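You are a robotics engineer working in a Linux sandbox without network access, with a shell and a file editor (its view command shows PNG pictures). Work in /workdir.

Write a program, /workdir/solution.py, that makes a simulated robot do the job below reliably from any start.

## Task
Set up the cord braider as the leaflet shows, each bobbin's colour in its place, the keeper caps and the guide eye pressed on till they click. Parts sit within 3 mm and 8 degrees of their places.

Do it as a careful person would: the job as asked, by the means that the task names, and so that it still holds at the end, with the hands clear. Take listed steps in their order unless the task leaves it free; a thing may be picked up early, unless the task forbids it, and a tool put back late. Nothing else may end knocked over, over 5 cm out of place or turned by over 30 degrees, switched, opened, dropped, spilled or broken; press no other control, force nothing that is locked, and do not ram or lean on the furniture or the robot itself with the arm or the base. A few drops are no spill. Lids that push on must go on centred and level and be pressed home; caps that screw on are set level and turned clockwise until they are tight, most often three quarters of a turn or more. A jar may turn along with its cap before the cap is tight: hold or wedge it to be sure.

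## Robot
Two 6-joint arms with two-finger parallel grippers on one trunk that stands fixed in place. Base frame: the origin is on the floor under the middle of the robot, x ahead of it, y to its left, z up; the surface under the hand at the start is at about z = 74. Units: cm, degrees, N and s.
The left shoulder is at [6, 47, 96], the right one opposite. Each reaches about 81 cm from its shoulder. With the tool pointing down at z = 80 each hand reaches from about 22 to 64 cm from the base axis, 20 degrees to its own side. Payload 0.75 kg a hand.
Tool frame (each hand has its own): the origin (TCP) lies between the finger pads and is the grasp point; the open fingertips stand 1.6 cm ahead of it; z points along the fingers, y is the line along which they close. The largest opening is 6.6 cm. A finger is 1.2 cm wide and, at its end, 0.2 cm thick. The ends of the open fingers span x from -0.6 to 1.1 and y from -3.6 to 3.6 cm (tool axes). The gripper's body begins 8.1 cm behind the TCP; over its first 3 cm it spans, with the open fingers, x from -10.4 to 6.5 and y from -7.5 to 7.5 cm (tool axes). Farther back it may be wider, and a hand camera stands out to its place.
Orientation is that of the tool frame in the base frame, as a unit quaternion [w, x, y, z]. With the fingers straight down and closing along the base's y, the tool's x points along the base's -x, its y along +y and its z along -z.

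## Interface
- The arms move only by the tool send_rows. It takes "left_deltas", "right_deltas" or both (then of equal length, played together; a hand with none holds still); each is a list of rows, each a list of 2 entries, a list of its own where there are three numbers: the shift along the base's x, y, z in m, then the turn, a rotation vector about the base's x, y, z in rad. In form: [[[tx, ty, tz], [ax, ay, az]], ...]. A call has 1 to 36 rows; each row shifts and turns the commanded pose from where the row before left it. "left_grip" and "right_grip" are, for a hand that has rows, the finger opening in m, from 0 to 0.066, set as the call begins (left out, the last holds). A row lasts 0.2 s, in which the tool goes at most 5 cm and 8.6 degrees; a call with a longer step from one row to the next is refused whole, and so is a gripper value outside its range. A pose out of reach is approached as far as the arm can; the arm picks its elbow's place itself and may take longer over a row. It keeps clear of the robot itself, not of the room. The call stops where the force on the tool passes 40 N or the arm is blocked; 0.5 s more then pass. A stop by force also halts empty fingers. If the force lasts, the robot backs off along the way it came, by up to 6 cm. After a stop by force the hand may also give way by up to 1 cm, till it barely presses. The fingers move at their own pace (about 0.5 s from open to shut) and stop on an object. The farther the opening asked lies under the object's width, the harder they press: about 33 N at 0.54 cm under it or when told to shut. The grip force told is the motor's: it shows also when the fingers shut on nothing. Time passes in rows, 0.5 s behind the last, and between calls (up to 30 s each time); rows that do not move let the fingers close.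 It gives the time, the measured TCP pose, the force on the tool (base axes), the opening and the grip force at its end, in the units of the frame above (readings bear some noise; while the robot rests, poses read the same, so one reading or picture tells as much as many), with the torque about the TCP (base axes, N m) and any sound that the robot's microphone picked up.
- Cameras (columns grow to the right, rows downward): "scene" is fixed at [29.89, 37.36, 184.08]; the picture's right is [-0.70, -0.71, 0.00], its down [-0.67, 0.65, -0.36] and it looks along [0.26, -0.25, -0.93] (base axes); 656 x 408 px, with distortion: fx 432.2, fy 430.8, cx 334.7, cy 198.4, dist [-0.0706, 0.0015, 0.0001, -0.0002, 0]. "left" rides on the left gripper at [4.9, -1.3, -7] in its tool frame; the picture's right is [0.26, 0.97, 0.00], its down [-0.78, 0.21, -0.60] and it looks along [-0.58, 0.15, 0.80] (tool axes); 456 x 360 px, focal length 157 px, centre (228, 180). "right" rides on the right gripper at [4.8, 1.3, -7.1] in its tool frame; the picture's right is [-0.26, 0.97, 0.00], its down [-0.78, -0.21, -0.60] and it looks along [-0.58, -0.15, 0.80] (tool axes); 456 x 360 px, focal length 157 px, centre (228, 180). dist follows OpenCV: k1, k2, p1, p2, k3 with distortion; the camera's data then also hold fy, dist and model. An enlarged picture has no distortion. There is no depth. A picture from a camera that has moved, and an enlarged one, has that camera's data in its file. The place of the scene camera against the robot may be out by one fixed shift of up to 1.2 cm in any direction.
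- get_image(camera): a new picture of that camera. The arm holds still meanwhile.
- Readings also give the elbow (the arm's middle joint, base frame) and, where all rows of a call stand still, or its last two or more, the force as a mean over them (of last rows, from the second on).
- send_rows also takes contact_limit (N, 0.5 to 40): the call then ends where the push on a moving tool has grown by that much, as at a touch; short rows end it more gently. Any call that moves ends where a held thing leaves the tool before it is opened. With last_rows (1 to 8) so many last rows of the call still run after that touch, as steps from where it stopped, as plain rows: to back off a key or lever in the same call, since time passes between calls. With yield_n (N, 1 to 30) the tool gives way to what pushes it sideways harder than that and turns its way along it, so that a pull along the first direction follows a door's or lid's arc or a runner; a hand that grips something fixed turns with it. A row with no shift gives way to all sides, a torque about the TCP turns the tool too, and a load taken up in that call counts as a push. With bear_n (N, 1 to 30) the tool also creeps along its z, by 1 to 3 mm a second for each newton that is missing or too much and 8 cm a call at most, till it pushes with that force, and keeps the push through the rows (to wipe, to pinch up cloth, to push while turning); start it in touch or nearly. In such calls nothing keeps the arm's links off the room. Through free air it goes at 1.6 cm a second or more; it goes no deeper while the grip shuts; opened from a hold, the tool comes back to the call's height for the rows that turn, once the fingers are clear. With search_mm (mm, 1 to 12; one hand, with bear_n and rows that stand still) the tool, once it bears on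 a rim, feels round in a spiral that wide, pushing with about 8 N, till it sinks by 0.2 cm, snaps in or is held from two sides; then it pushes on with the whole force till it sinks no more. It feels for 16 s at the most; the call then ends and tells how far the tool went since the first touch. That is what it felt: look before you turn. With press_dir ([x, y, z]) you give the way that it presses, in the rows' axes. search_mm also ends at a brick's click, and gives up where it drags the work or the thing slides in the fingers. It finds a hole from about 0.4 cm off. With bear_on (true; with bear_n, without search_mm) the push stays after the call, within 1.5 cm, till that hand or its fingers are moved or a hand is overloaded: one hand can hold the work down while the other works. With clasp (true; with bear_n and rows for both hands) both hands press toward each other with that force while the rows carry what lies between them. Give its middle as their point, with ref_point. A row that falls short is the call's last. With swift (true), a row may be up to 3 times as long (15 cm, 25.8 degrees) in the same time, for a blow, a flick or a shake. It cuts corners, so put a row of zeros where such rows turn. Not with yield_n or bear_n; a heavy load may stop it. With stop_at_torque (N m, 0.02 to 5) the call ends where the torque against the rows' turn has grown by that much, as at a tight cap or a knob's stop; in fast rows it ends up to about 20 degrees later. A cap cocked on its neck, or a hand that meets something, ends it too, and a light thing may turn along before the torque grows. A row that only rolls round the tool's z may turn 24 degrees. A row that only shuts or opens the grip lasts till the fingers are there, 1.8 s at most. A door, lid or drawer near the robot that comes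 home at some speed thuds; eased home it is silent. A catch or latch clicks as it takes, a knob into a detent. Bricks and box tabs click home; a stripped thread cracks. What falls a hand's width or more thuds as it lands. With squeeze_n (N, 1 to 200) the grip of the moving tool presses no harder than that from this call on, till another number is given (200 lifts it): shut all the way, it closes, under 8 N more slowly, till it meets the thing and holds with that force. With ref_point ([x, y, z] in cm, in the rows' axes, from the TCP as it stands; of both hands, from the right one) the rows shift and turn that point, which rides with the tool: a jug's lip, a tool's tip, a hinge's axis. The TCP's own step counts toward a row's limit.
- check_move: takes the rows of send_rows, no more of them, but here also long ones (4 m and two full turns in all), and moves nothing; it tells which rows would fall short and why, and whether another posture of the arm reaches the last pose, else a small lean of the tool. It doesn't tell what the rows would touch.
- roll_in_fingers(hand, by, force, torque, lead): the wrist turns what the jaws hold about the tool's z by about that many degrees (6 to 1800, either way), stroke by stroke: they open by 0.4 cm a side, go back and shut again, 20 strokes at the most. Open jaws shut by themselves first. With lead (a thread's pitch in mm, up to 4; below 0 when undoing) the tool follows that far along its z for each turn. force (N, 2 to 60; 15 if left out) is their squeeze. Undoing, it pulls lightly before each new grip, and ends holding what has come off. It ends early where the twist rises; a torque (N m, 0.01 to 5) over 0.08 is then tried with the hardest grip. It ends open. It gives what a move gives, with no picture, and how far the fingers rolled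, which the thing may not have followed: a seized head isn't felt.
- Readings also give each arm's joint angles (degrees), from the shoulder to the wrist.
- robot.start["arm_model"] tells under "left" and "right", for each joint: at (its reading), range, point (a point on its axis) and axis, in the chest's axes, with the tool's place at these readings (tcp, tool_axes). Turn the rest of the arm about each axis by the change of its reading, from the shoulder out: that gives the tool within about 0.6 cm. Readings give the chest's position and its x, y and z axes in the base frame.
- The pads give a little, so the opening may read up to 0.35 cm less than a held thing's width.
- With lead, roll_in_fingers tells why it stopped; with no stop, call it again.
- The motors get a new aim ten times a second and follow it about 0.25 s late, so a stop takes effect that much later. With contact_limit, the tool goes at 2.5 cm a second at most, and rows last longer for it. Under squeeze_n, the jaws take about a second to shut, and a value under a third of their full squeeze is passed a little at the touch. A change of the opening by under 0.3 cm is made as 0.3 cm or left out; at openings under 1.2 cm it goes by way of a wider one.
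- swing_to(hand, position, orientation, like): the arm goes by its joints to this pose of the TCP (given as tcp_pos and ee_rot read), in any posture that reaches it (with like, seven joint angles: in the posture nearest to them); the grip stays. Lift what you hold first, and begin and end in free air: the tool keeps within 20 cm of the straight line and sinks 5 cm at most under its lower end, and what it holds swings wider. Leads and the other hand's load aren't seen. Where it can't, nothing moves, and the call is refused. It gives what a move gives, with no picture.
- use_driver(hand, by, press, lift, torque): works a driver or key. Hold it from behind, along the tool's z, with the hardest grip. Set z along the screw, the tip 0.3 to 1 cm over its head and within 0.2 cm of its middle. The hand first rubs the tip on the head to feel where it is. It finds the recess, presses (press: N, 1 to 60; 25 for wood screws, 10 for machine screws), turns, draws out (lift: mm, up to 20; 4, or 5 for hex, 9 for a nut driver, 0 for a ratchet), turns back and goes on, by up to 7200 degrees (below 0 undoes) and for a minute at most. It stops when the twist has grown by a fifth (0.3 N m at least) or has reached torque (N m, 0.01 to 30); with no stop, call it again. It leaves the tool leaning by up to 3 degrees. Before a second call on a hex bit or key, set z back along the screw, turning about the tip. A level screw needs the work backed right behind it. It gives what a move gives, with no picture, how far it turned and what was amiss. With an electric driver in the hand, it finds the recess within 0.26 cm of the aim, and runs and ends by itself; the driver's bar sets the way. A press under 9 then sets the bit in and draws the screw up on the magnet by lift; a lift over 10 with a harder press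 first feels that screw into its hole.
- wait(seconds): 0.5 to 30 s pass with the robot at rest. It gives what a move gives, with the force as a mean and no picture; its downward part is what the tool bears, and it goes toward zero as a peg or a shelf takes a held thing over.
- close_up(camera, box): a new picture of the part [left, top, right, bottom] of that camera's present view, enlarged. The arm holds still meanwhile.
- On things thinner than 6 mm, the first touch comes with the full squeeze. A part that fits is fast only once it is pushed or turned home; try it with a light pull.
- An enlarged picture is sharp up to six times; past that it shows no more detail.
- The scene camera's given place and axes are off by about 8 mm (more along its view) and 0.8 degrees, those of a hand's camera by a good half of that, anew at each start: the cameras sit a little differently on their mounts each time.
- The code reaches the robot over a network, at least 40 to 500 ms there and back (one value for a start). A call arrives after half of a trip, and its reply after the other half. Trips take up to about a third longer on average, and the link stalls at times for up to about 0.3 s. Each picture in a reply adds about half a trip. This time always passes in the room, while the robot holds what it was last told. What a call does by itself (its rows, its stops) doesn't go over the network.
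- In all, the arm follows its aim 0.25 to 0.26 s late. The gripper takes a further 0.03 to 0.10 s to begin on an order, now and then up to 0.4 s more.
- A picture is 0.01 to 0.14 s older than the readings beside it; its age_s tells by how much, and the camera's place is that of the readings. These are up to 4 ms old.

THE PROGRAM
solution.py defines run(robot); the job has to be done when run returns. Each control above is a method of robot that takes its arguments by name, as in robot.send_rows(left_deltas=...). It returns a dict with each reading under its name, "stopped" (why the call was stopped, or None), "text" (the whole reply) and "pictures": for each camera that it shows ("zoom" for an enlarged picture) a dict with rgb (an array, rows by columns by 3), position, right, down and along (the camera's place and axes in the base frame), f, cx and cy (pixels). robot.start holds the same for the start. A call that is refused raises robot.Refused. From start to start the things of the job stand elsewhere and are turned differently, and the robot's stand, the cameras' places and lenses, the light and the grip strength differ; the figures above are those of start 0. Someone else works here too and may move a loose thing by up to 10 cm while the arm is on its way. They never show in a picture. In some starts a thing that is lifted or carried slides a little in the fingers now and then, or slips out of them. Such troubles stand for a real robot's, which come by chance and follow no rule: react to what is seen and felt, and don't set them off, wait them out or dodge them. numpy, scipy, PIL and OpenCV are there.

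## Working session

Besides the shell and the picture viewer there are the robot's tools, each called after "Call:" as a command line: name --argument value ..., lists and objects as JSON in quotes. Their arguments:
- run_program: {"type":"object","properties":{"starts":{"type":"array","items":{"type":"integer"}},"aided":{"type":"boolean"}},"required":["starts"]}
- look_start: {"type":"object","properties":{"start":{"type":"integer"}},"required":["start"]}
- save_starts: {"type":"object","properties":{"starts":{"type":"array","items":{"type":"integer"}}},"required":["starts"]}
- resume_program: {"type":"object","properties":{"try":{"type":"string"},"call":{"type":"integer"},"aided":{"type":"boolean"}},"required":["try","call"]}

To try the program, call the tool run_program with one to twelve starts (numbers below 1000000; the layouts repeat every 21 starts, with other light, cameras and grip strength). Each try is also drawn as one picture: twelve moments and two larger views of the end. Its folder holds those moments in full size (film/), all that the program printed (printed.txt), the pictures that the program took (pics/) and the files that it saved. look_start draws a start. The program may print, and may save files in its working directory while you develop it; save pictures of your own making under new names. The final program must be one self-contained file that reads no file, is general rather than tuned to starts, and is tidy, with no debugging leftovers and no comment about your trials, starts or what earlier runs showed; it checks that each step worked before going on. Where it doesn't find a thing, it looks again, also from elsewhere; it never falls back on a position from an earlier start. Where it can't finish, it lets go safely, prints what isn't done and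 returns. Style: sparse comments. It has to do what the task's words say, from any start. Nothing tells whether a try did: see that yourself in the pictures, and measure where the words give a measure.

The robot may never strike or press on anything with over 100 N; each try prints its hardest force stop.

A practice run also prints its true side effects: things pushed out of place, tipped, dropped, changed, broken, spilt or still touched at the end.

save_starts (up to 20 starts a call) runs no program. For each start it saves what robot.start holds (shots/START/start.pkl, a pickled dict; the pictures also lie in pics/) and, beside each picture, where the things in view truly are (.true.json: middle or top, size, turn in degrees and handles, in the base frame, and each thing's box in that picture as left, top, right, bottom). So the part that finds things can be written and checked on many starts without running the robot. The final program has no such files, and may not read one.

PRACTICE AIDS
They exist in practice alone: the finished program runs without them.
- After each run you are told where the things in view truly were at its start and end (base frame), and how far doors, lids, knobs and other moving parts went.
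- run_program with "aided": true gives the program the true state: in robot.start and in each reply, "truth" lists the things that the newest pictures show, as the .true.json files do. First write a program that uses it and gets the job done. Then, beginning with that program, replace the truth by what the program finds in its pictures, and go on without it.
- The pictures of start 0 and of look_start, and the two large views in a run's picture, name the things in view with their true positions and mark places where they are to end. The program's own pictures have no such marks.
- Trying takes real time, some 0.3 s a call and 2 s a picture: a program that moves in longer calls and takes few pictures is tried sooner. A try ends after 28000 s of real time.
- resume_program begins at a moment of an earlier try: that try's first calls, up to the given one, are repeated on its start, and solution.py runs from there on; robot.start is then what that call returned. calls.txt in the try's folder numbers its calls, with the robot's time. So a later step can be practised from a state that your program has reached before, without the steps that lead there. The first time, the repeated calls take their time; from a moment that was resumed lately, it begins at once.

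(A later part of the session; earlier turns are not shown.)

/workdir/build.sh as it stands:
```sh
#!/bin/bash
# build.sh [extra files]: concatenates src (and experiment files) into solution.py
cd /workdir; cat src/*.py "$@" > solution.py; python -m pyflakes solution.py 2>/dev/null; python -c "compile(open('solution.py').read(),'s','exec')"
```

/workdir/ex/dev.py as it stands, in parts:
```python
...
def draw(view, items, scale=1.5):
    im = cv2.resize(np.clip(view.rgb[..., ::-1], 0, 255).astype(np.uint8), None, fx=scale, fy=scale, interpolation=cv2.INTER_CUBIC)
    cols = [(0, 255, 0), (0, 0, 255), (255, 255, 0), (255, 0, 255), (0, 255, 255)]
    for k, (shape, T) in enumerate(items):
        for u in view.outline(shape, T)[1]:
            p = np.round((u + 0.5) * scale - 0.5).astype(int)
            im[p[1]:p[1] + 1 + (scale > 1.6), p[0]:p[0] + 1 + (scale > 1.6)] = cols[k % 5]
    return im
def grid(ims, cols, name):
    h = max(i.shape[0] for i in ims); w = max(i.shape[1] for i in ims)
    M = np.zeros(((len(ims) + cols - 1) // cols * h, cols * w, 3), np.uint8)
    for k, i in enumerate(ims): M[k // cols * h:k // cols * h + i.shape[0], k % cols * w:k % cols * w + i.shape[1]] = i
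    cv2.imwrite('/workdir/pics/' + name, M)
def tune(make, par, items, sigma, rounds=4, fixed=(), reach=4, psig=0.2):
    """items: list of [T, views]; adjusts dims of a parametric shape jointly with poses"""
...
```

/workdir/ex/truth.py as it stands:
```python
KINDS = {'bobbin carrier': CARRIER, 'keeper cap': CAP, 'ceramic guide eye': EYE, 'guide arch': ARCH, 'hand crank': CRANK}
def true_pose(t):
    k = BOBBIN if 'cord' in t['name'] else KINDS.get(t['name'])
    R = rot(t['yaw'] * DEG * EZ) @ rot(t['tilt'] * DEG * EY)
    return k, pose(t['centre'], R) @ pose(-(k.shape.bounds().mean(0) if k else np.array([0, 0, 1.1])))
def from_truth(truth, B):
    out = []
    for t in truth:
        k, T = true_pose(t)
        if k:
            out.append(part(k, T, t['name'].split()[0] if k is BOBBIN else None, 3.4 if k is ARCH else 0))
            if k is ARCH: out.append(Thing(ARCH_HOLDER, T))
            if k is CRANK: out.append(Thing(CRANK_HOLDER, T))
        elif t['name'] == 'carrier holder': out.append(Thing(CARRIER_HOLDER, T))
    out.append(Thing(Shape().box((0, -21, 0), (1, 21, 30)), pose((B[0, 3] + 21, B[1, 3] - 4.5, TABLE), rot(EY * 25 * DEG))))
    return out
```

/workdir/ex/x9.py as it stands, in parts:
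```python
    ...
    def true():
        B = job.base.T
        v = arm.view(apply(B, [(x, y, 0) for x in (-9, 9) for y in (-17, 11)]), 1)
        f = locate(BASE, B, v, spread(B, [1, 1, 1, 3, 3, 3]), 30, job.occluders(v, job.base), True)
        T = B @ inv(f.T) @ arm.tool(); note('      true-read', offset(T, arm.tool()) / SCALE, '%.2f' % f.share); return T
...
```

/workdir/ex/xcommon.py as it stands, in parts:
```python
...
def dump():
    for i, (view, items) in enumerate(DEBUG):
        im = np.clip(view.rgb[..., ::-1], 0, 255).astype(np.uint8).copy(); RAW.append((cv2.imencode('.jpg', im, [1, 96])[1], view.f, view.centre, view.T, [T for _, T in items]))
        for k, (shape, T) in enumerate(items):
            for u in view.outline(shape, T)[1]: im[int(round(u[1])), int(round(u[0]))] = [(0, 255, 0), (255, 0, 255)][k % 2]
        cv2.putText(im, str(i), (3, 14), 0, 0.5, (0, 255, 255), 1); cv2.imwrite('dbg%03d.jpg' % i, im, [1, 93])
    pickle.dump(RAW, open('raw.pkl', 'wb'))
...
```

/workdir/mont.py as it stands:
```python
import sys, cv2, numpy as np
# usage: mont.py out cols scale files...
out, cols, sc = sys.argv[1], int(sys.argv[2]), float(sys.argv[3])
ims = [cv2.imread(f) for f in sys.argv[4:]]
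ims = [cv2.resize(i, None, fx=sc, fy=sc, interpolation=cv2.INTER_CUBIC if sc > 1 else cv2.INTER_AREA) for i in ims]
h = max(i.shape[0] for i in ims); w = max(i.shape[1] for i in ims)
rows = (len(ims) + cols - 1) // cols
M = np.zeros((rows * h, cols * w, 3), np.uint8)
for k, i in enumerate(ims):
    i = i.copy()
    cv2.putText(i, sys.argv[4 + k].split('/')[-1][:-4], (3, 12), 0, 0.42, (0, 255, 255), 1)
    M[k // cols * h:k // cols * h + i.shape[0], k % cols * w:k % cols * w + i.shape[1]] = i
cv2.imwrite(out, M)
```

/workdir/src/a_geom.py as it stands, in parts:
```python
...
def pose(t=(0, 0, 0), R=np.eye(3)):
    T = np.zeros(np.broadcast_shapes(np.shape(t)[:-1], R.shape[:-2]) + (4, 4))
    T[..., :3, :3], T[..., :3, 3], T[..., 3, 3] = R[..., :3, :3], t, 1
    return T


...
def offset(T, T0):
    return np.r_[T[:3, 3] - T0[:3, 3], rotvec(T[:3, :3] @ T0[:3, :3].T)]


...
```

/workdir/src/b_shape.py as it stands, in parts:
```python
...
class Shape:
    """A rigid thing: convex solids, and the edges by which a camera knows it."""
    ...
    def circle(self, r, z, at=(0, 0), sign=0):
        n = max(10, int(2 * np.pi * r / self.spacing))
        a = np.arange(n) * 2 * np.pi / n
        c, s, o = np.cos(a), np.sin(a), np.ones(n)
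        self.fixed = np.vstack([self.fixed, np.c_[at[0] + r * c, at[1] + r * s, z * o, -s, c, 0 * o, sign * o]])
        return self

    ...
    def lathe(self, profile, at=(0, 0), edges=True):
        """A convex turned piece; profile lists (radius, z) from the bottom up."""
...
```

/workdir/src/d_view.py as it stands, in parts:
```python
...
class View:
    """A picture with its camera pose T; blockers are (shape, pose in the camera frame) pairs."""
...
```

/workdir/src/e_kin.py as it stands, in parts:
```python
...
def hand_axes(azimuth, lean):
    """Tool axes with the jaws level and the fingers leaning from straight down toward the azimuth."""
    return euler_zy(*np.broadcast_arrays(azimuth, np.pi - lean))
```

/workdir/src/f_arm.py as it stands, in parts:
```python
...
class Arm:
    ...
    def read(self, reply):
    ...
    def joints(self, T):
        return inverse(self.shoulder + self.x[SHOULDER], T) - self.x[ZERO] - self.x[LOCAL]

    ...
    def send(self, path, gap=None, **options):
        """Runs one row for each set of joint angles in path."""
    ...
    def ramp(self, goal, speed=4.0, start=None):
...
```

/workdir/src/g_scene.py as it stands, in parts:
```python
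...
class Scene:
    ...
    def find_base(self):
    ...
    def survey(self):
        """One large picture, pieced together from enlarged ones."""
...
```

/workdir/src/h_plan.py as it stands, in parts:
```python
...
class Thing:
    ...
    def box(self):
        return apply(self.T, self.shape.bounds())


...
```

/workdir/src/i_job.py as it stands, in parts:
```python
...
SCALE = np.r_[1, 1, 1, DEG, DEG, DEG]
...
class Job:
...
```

View /workdir/runs/015_start15/film.png

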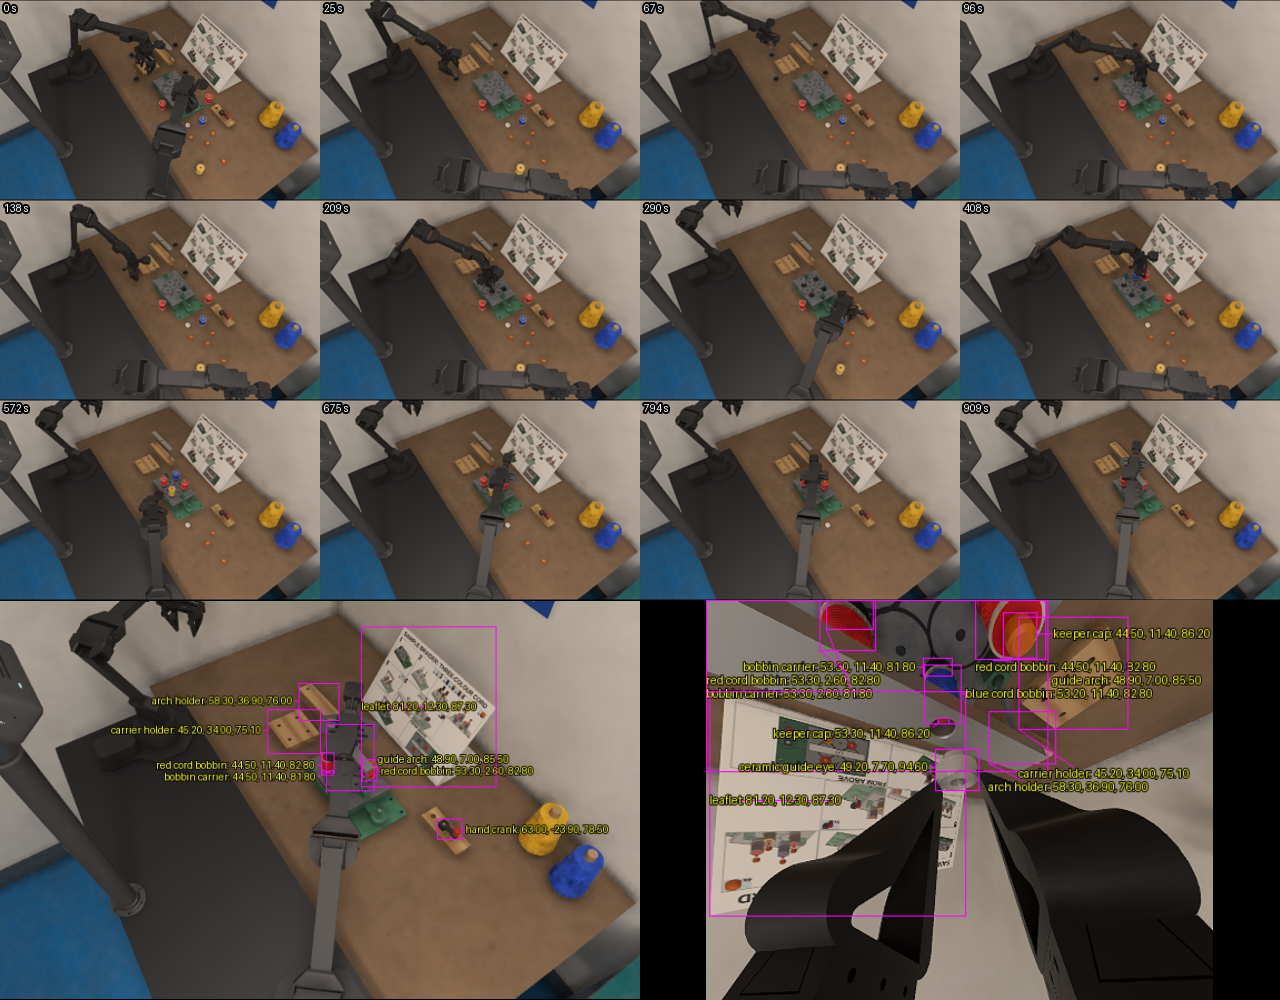

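```bash
cd /workdir/runs/015_start15; python ../../mont.py ../../pics/m.png 3 1.0 dbg078.jpg dbg079.jpg dbg080.jpg dbg081.jpg dbg082.jpg dbg083.jpg dbg085.jpg dbg087.jpg dbg088.jpg; awk '/^left arch/{p=1} p' notes.txt | cut -c1-150 | head -26
```

```text
left arch [58.9  36.9  74.55] -> [47.87  6.83 78.7 ] lean 20 t 640.7
 sight #78 0.98 158 [-1.13 -0.06  0.45 -0.11  0.03 -0.02]
    go [ 0.2  -0.01  0.28  0.08 -0.22 -0.12]
 sight #79 0.99 236 [ 0.62 -0.27 -0.19 -0.47 -2.15 -0.01]
    go [-0.13  0.04 -0.22  0.17  0.47  0.02]
    go [-0.02 -0.06 -0.18 -0.07  0.14  0.06]
    go [-0.07 -0.04 -0.15 -0.11  0.27  0.03]
    go [ 0.03 -0.04 -0.07 -0.11 -0.13 -0.25]
 at grasp [-0.03  0.04  0.07  0.11  0.13  0.25]
 gap 2.77 2.8
 held #80 0.96 200 [ 0.17  0.18 -0.22 -0.75  0.51  0.06] gap 2.77
 base 0.96 143 [-0.14 -0.03  0.04  0.08  0.21 -0.26]
 base 0.92 670 [-0.04  0.3   0.2   0.47 -0.15  0.16]
 held #81 0.76 367 [ 0.11 -0.25  0.27  0.98  0.01 -0.43] gap 2.77
   creep [ 0.25 -0.18  4.34] tilt 0.5 aim [-0.24  0.13  0.19] F [10.84 -8.64 -1.95] gap 2.77
   creep [0.03 0.02 3.5 ] tilt 0.5 aim [-0.15 -0.01  0.22] F [10.95 -9.14 -1.56] gap 2.77
   enter [-0.11  0.04  2.1 ] tilt 0.3 aim [ 0.03 -0.12 -0.8 ] F [-0.33  0.23 -4.62] gap 2.77
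   home [ 0.03 -0.03  0.33] tilt 0.8 aim [-0.04 -0.09 -1.63] F [ 2.31 -1.64 -0.87] gap 2.77
   relaxed [-0.08  0.07  0.54] tilt 0.5 aim [ 0.02 -0.14 -1.04] F [-6.35  4.99 -5.64] gap 2.77
 sight #83 0.98 220 [ 0.07 -0.12 -0.17 -0.23 -0.45 -0.18]
CK 465
cost 10.5
right eye [ 42.3 -17.3  74. ] -> [47.87  6.83 91.6 ] lean 36 t 859.7
 sight #84 0.95 271 [-1.08 -0.12  0.1   0.87  1.1   0.01]
    go [-0.1   0.22 -0.01  0.09 -0.02  0.13]
 sight #85 0.82 297 [ 0.02  0.   -0.08 -0.24  0.01  0.16]
```

View /workdir/pics/m.png

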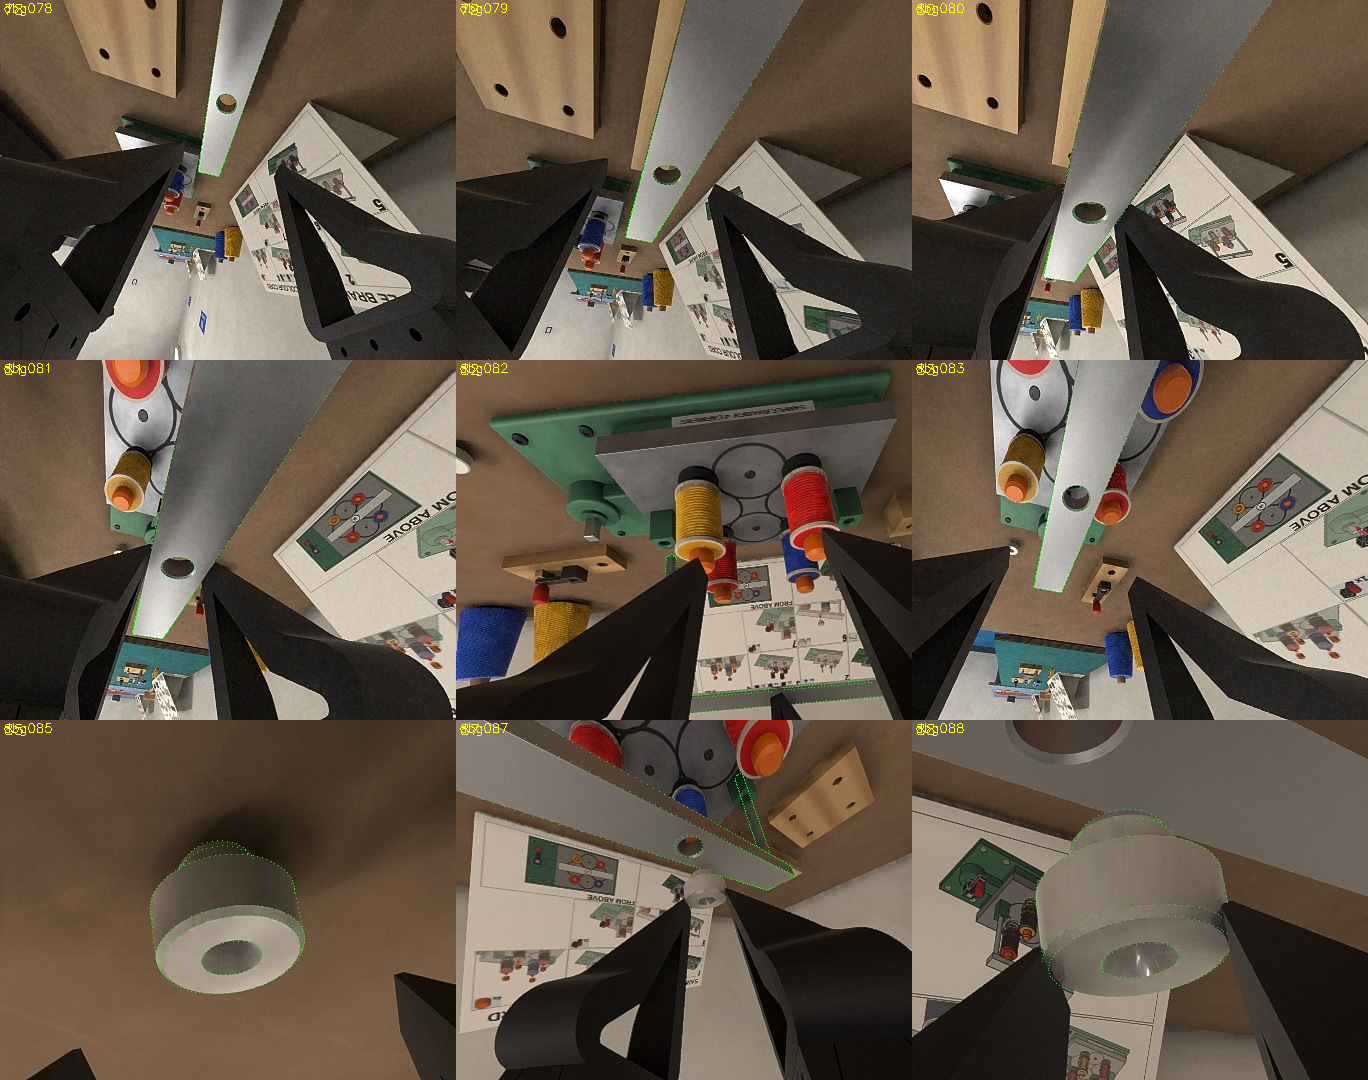

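```bash
cd /workdir; ls shots | tr '\n' ' '; python - <<'E'
import json,glob
ab={'bobbin carrier':'C','keeper cap':'k','ceramic guide eye':'E','guide arch':'A','hand crank':'K'}
names=set()
for s in range(20):
    T=json.load(open(f'shots/{s}/pics/000_scene.true.json'))['things']; out=[]
    for t in T:
        names.add(t['name']); n=ab.get(t['name'], t['name'][0]+'b' if 'cord' in t['name'] else t['name'])
        c=t['centre']
        if n in 'CAK' or 'holder' in n or 'leaf' in n or t['tilt']>5 or n=='E': out.append(f"{n}({c[0]:.0f},{c[1]:.0f}"+(f",z{c[2]:.1f}" if (n=='C' and abs(c[2]-78.7)>.15) or (n=='E' and abs(c[2]-74.9)>.15) else '')+(f",y{t['yaw']:.0f}" if n in 'AK' or len(n)>2 or t['tilt']>5 else '')+(f",t{t['tilt']:.0f}" if t['tilt']>5 else '')+')')
    print(s,' '.join(out).replace('carrier holder','CH'))
print(names); print(T[0])
E
```

```text
0 1 10 11 12 13 14 15 16 17 18 19 2 3 4 5 6 7 8 9 0 C(35,14) C(36,29,z75.2,y150,t100) C(64,27) C(56,31) A(66,48,y-105) K(66,-17,y-92) E(52,-18) CH(39,42,y-78)
1 C(28,23) C(43,7) C(55,23) C(38,35) A(67,32,y-74) K(58,-27,y-69) E(64,-10) CH(50,34,y-90)
2 C(39,13) C(63,0) C(35,-6) C(38,37) A(62,27,y-108) K(57,-35,y-94) E(63,-10) CH(45,24,y-90)
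3 C(64,17) C(29,41) C(69,25) C(46,18) A(58,32,y-92) K(55,-35,y-97) E(32,-2) crank holder(55,-34,y-97)
4 C(36,42) C(67,36) C(25,8) C(32,4) A(57,28,y-93) K(53,-31,y-100) E(44,-11,z75.9) CH(45,29,y-90)
5 C(36,12) C(62,18) C(31,26) C(28,38) A(62,37,y-93) K(63,-9,y-99) E(63,-22) CH(45,39,y-90)
6 C(34,27) C(37,8) C(31,14) C(45,50) A(62,38,y-67) K(63,-30,y-105) E(59,-4) CH(45,34,y-90)
7 C(30,21) C(33,38) C(50,27) C(63,24) A(58,42,y-91) K(55,-22,y-87) E(62,9) CH(45,39,y-90)
8 C(53,44) C(28,10) C(35,7) C(47,16) A(60,27,y-112) K(54,-32,y-106) E(36,-26) CH(45,29,y-90)
9 C(26,46) C(27,21) C(48,50,z75.2,y-11,t100) C(34,16) A(58,36,y-104) K(58,-20,y-103) E(52,-3,z75.9) CH(44,38,y-94)
10 C(35,28,z75.2,y4,t100) C(62,31) C(30,-5) C(47,8) A(60,13,y-75) K(64,-42,y-71) E(48,-30,z75.2,y178,t90) CH(36,15,y-89)
11 C(29,12) C(60,6) C(61,12) C(61,17) A(61,33,y-97) K(55,-28,y-91) E(37,-23) crank holder(55,-28,y-91)
12 C(30,26) C(48,35) C(56,54,z77.4,y161,t48) C(34,37) A(62,44,y-76) K(58,-12,y-105) E(45,-17) crank holder(58,-11,y-105)
13 C(29,6) C(66,12) C(28,18) C(55,38) A(64,33,y-78) K(58,-31,y-90) E(35,-30) CH(45,29,y-90)
14 C(34,30) C(65,9) C(36,13) C(28,42) A(59,30,y-73) K(55,-28,y-78) E(44,-13,z75.9) crank holder(54,-27,y-78)
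15 C(63,15) C(72,40) C(34,27) C(41,47) A(59,37,y-87) K(63,-24,y-89) E(42,-17) crank holder(63,-23,y-89)
16 C(35,30) C(39,19) C(57,14) C(58,4) A(61,30,y-97) K(59,-36,y-77) E(33,-12) CH(45,29,y-90)
17 C(48,20) C(34,24) C(54,23) C(70,35) A(62,34,y-89) K(63,-26,y-90) E(54,-34)
18 C(32,28) C(30,13) C(42,36) C(34,5) A(62,20,y-116) K(55,-44,y-117) E(60,-45) CH(45,19,y-90)
19 C(58,17) C(46,20) C(64,26) C(28,5) A(56,34,y-91) K(64,-35,y-57) E(66,-30) CH(45,29,y-90)
{'gold cord bobbin', 'red cord bobbin', 'keeper cap', 'ceramic guide eye', 'hand crank', 'guide arch', 'crank holder', 'carrier holder', 'bobbin carrier', 'blue cord bobbin'}
{'name': 'bobbin carrier', 'centre': [57.6, 17.2, 78.7], 'size': [3.4, 3.4, 9.5], 'yaw': 172.0, 'tilt': 0, 'foot_top_z': [74.0, 83.5], 'box': [270, 110, 282, 129]}
```

```bash
cd /workdir; python - <<'E'
import json
seen=set()
for s in (0,3):
  for t in json.load(open(f'shots/{s}/pics/000_scene.true.json'))['things']:
    if t['name'] not in seen and 'cord' not in t['name']: seen.add(t['name']); print(t['name'],t['size'],t['foot_top_z'],t['centre'])
E
cat > ex/fa.py <<'E'
exec(open('/workdir/ex/dev.py').read())
R=pickle.load(open('runs/015_start15/raw.pkl','rb'))
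def V(i):
    jpg,f,c,T,Ts=R[i]; return View(dict(rgb=cv2.imdecode(jpg,1)[...,::-1],f=f[0],cx=c[0]+.5,cy=c[1]+.5),T),Ts[0]
def make(L,W,t,r,r2,rl):
    s = Shape(0.25).box((-L, -W, 13.7-t), (L, W, 13.7)).circle(r, 13.7)
    for x in (9, -9): s.lathe([(0.3, 0), (rl, 0.2), (rl, 13.7-t)], (x, 0))
    return s
items=[[V(i)[1],[V(i)[0]]] for i in (78,79,83,87)]
par=tune(make,dict(L=10.2,W=1.4,t=1.0,r=.8,r2=.7,rl=.45),items,[.5,.5,.3,.005,.005,.1],6,fixed=('r2','W'),reach=6,psig=.3)
S=make(**par)
v,T=V(88)
grid([draw(it[1][0],[(S,it[0])],1.5) for it in items[1:]]+[draw(v,[(S,items[3][0])],1.5)],2,'m.png')
for it,i in zip(items,(78,79,83,87)): print(offset(it[0],V(i)[1])/SCALE)
E
python ex/fa.py
```

```text
bobbin carrier [3.4, 3.4, 9.5] [74.0, 83.5] [35.1, 13.9, 78.7]
guide arch [20.4, 2.8, 13.7] [74.6, 88.3] [65.6, 48.3, 81.4]
hand crank [7.0, 2.4, 5.0] [76.0, 81.0] [65.7, -17.1, 78.5]
keeper cap [1.9, 1.9, 1.5] [74.0, 75.5] [38.9, -17.5, 74.7]
ceramic guide eye [2.4, 2.3, 1.8] [74.0, 75.8] [52.4, -17.6, 74.9]
carrier holder [13.2, 12.4, 2.2] [74.0, 76.2] [38.6, 42.1, 75.1]
crank holder [15.5, 5.6, 3.6] [74.0, 77.6] [55.3, -34.1, 75.8]
share 0.948 {'L': '10.270±0.055', 't': '1.137±0.020', 'r': '0.769±0.009', 'rl': '0.517±0.016'}
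[-0.004  0.064  0.018  0.179  0.011  0.007]
[ 0.216 -0.006 -0.01   0.029 -0.916 -0.004]
[ 0.058  0.073  0.017  0.18  -0.269  0.047]
[ 0.202  0.287 -0.133  0.273 -0.372  0.247]
```

View /workdir/pics/m.png

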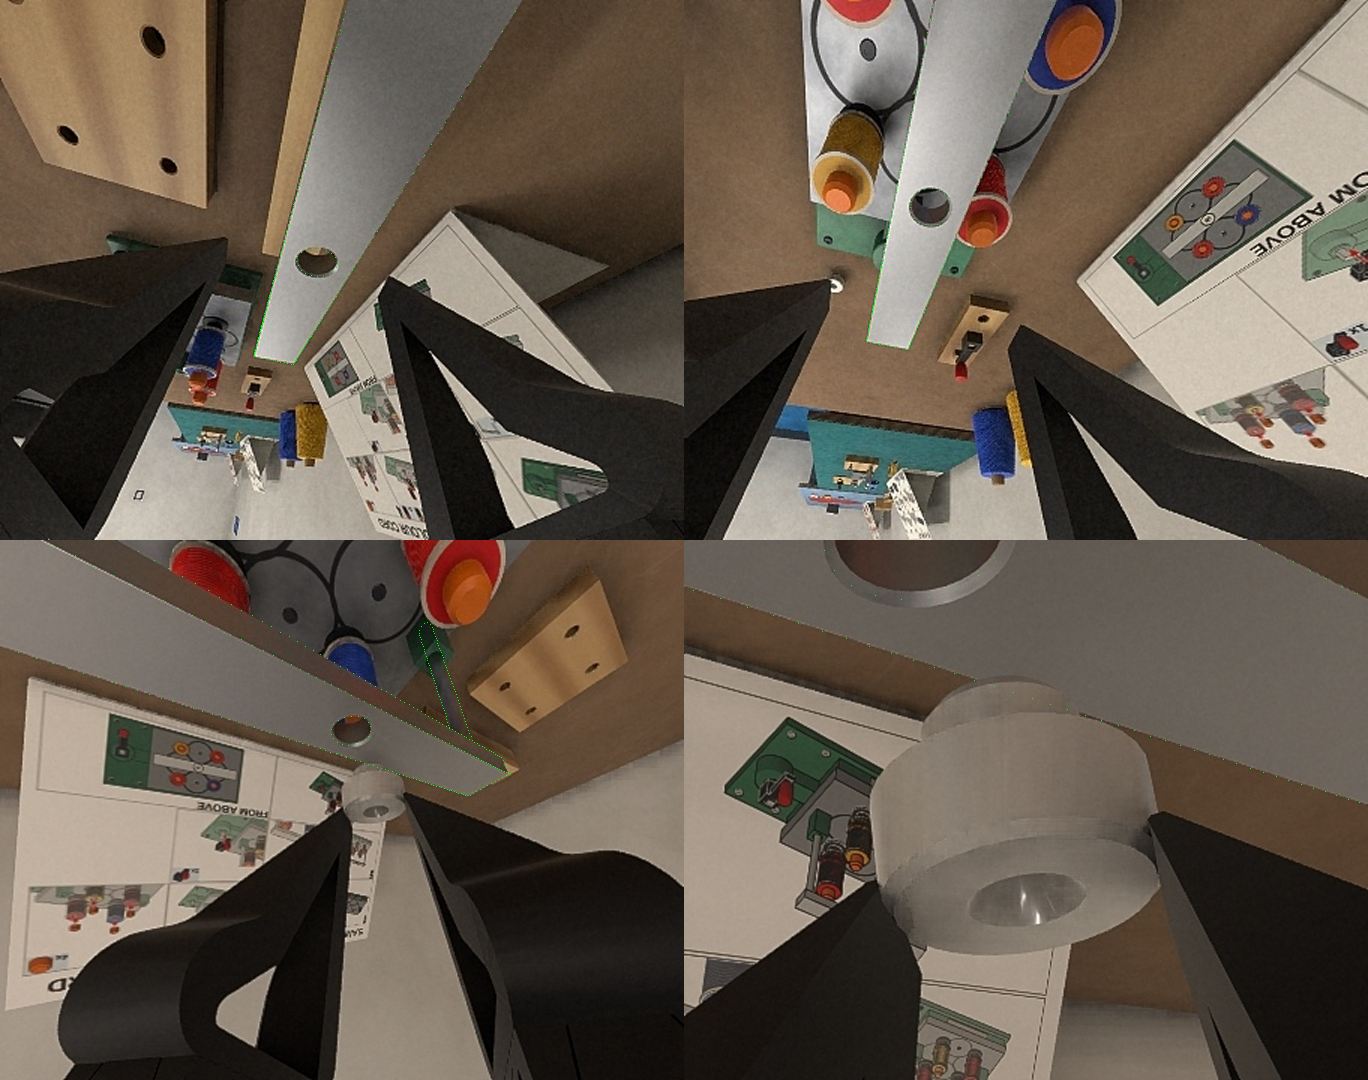

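```bash
cd /workdir; cat > ex/xs.py <<'E'
def run(robot):
    job = Job(robot)
    for a in job.arms: a.send(a.ramp(a.joints(pose((25, 62 * a.side, 105), hand_axes(0.6 * a.side, 0)))))
    B = job.scene.find_base(); v = job.scene.survey()
    tr = {(t['name'], *np.round(np.array(t['centre']) / 2)): t for t in robot.start['truth'] + robot.get_image(camera='scene')['truth']}
    pickle.dump((B, job.scene.lens.T, v.f[0], list(tr.values())), open('frame.pkl', 'wb')); cv2.imwrite('survey.png', v.rgb[..., ::-1].astype(np.uint8))
E
./build.sh ex/truth.py ex/xcommon.py ex/xs.py
```

```text
(no output)
```

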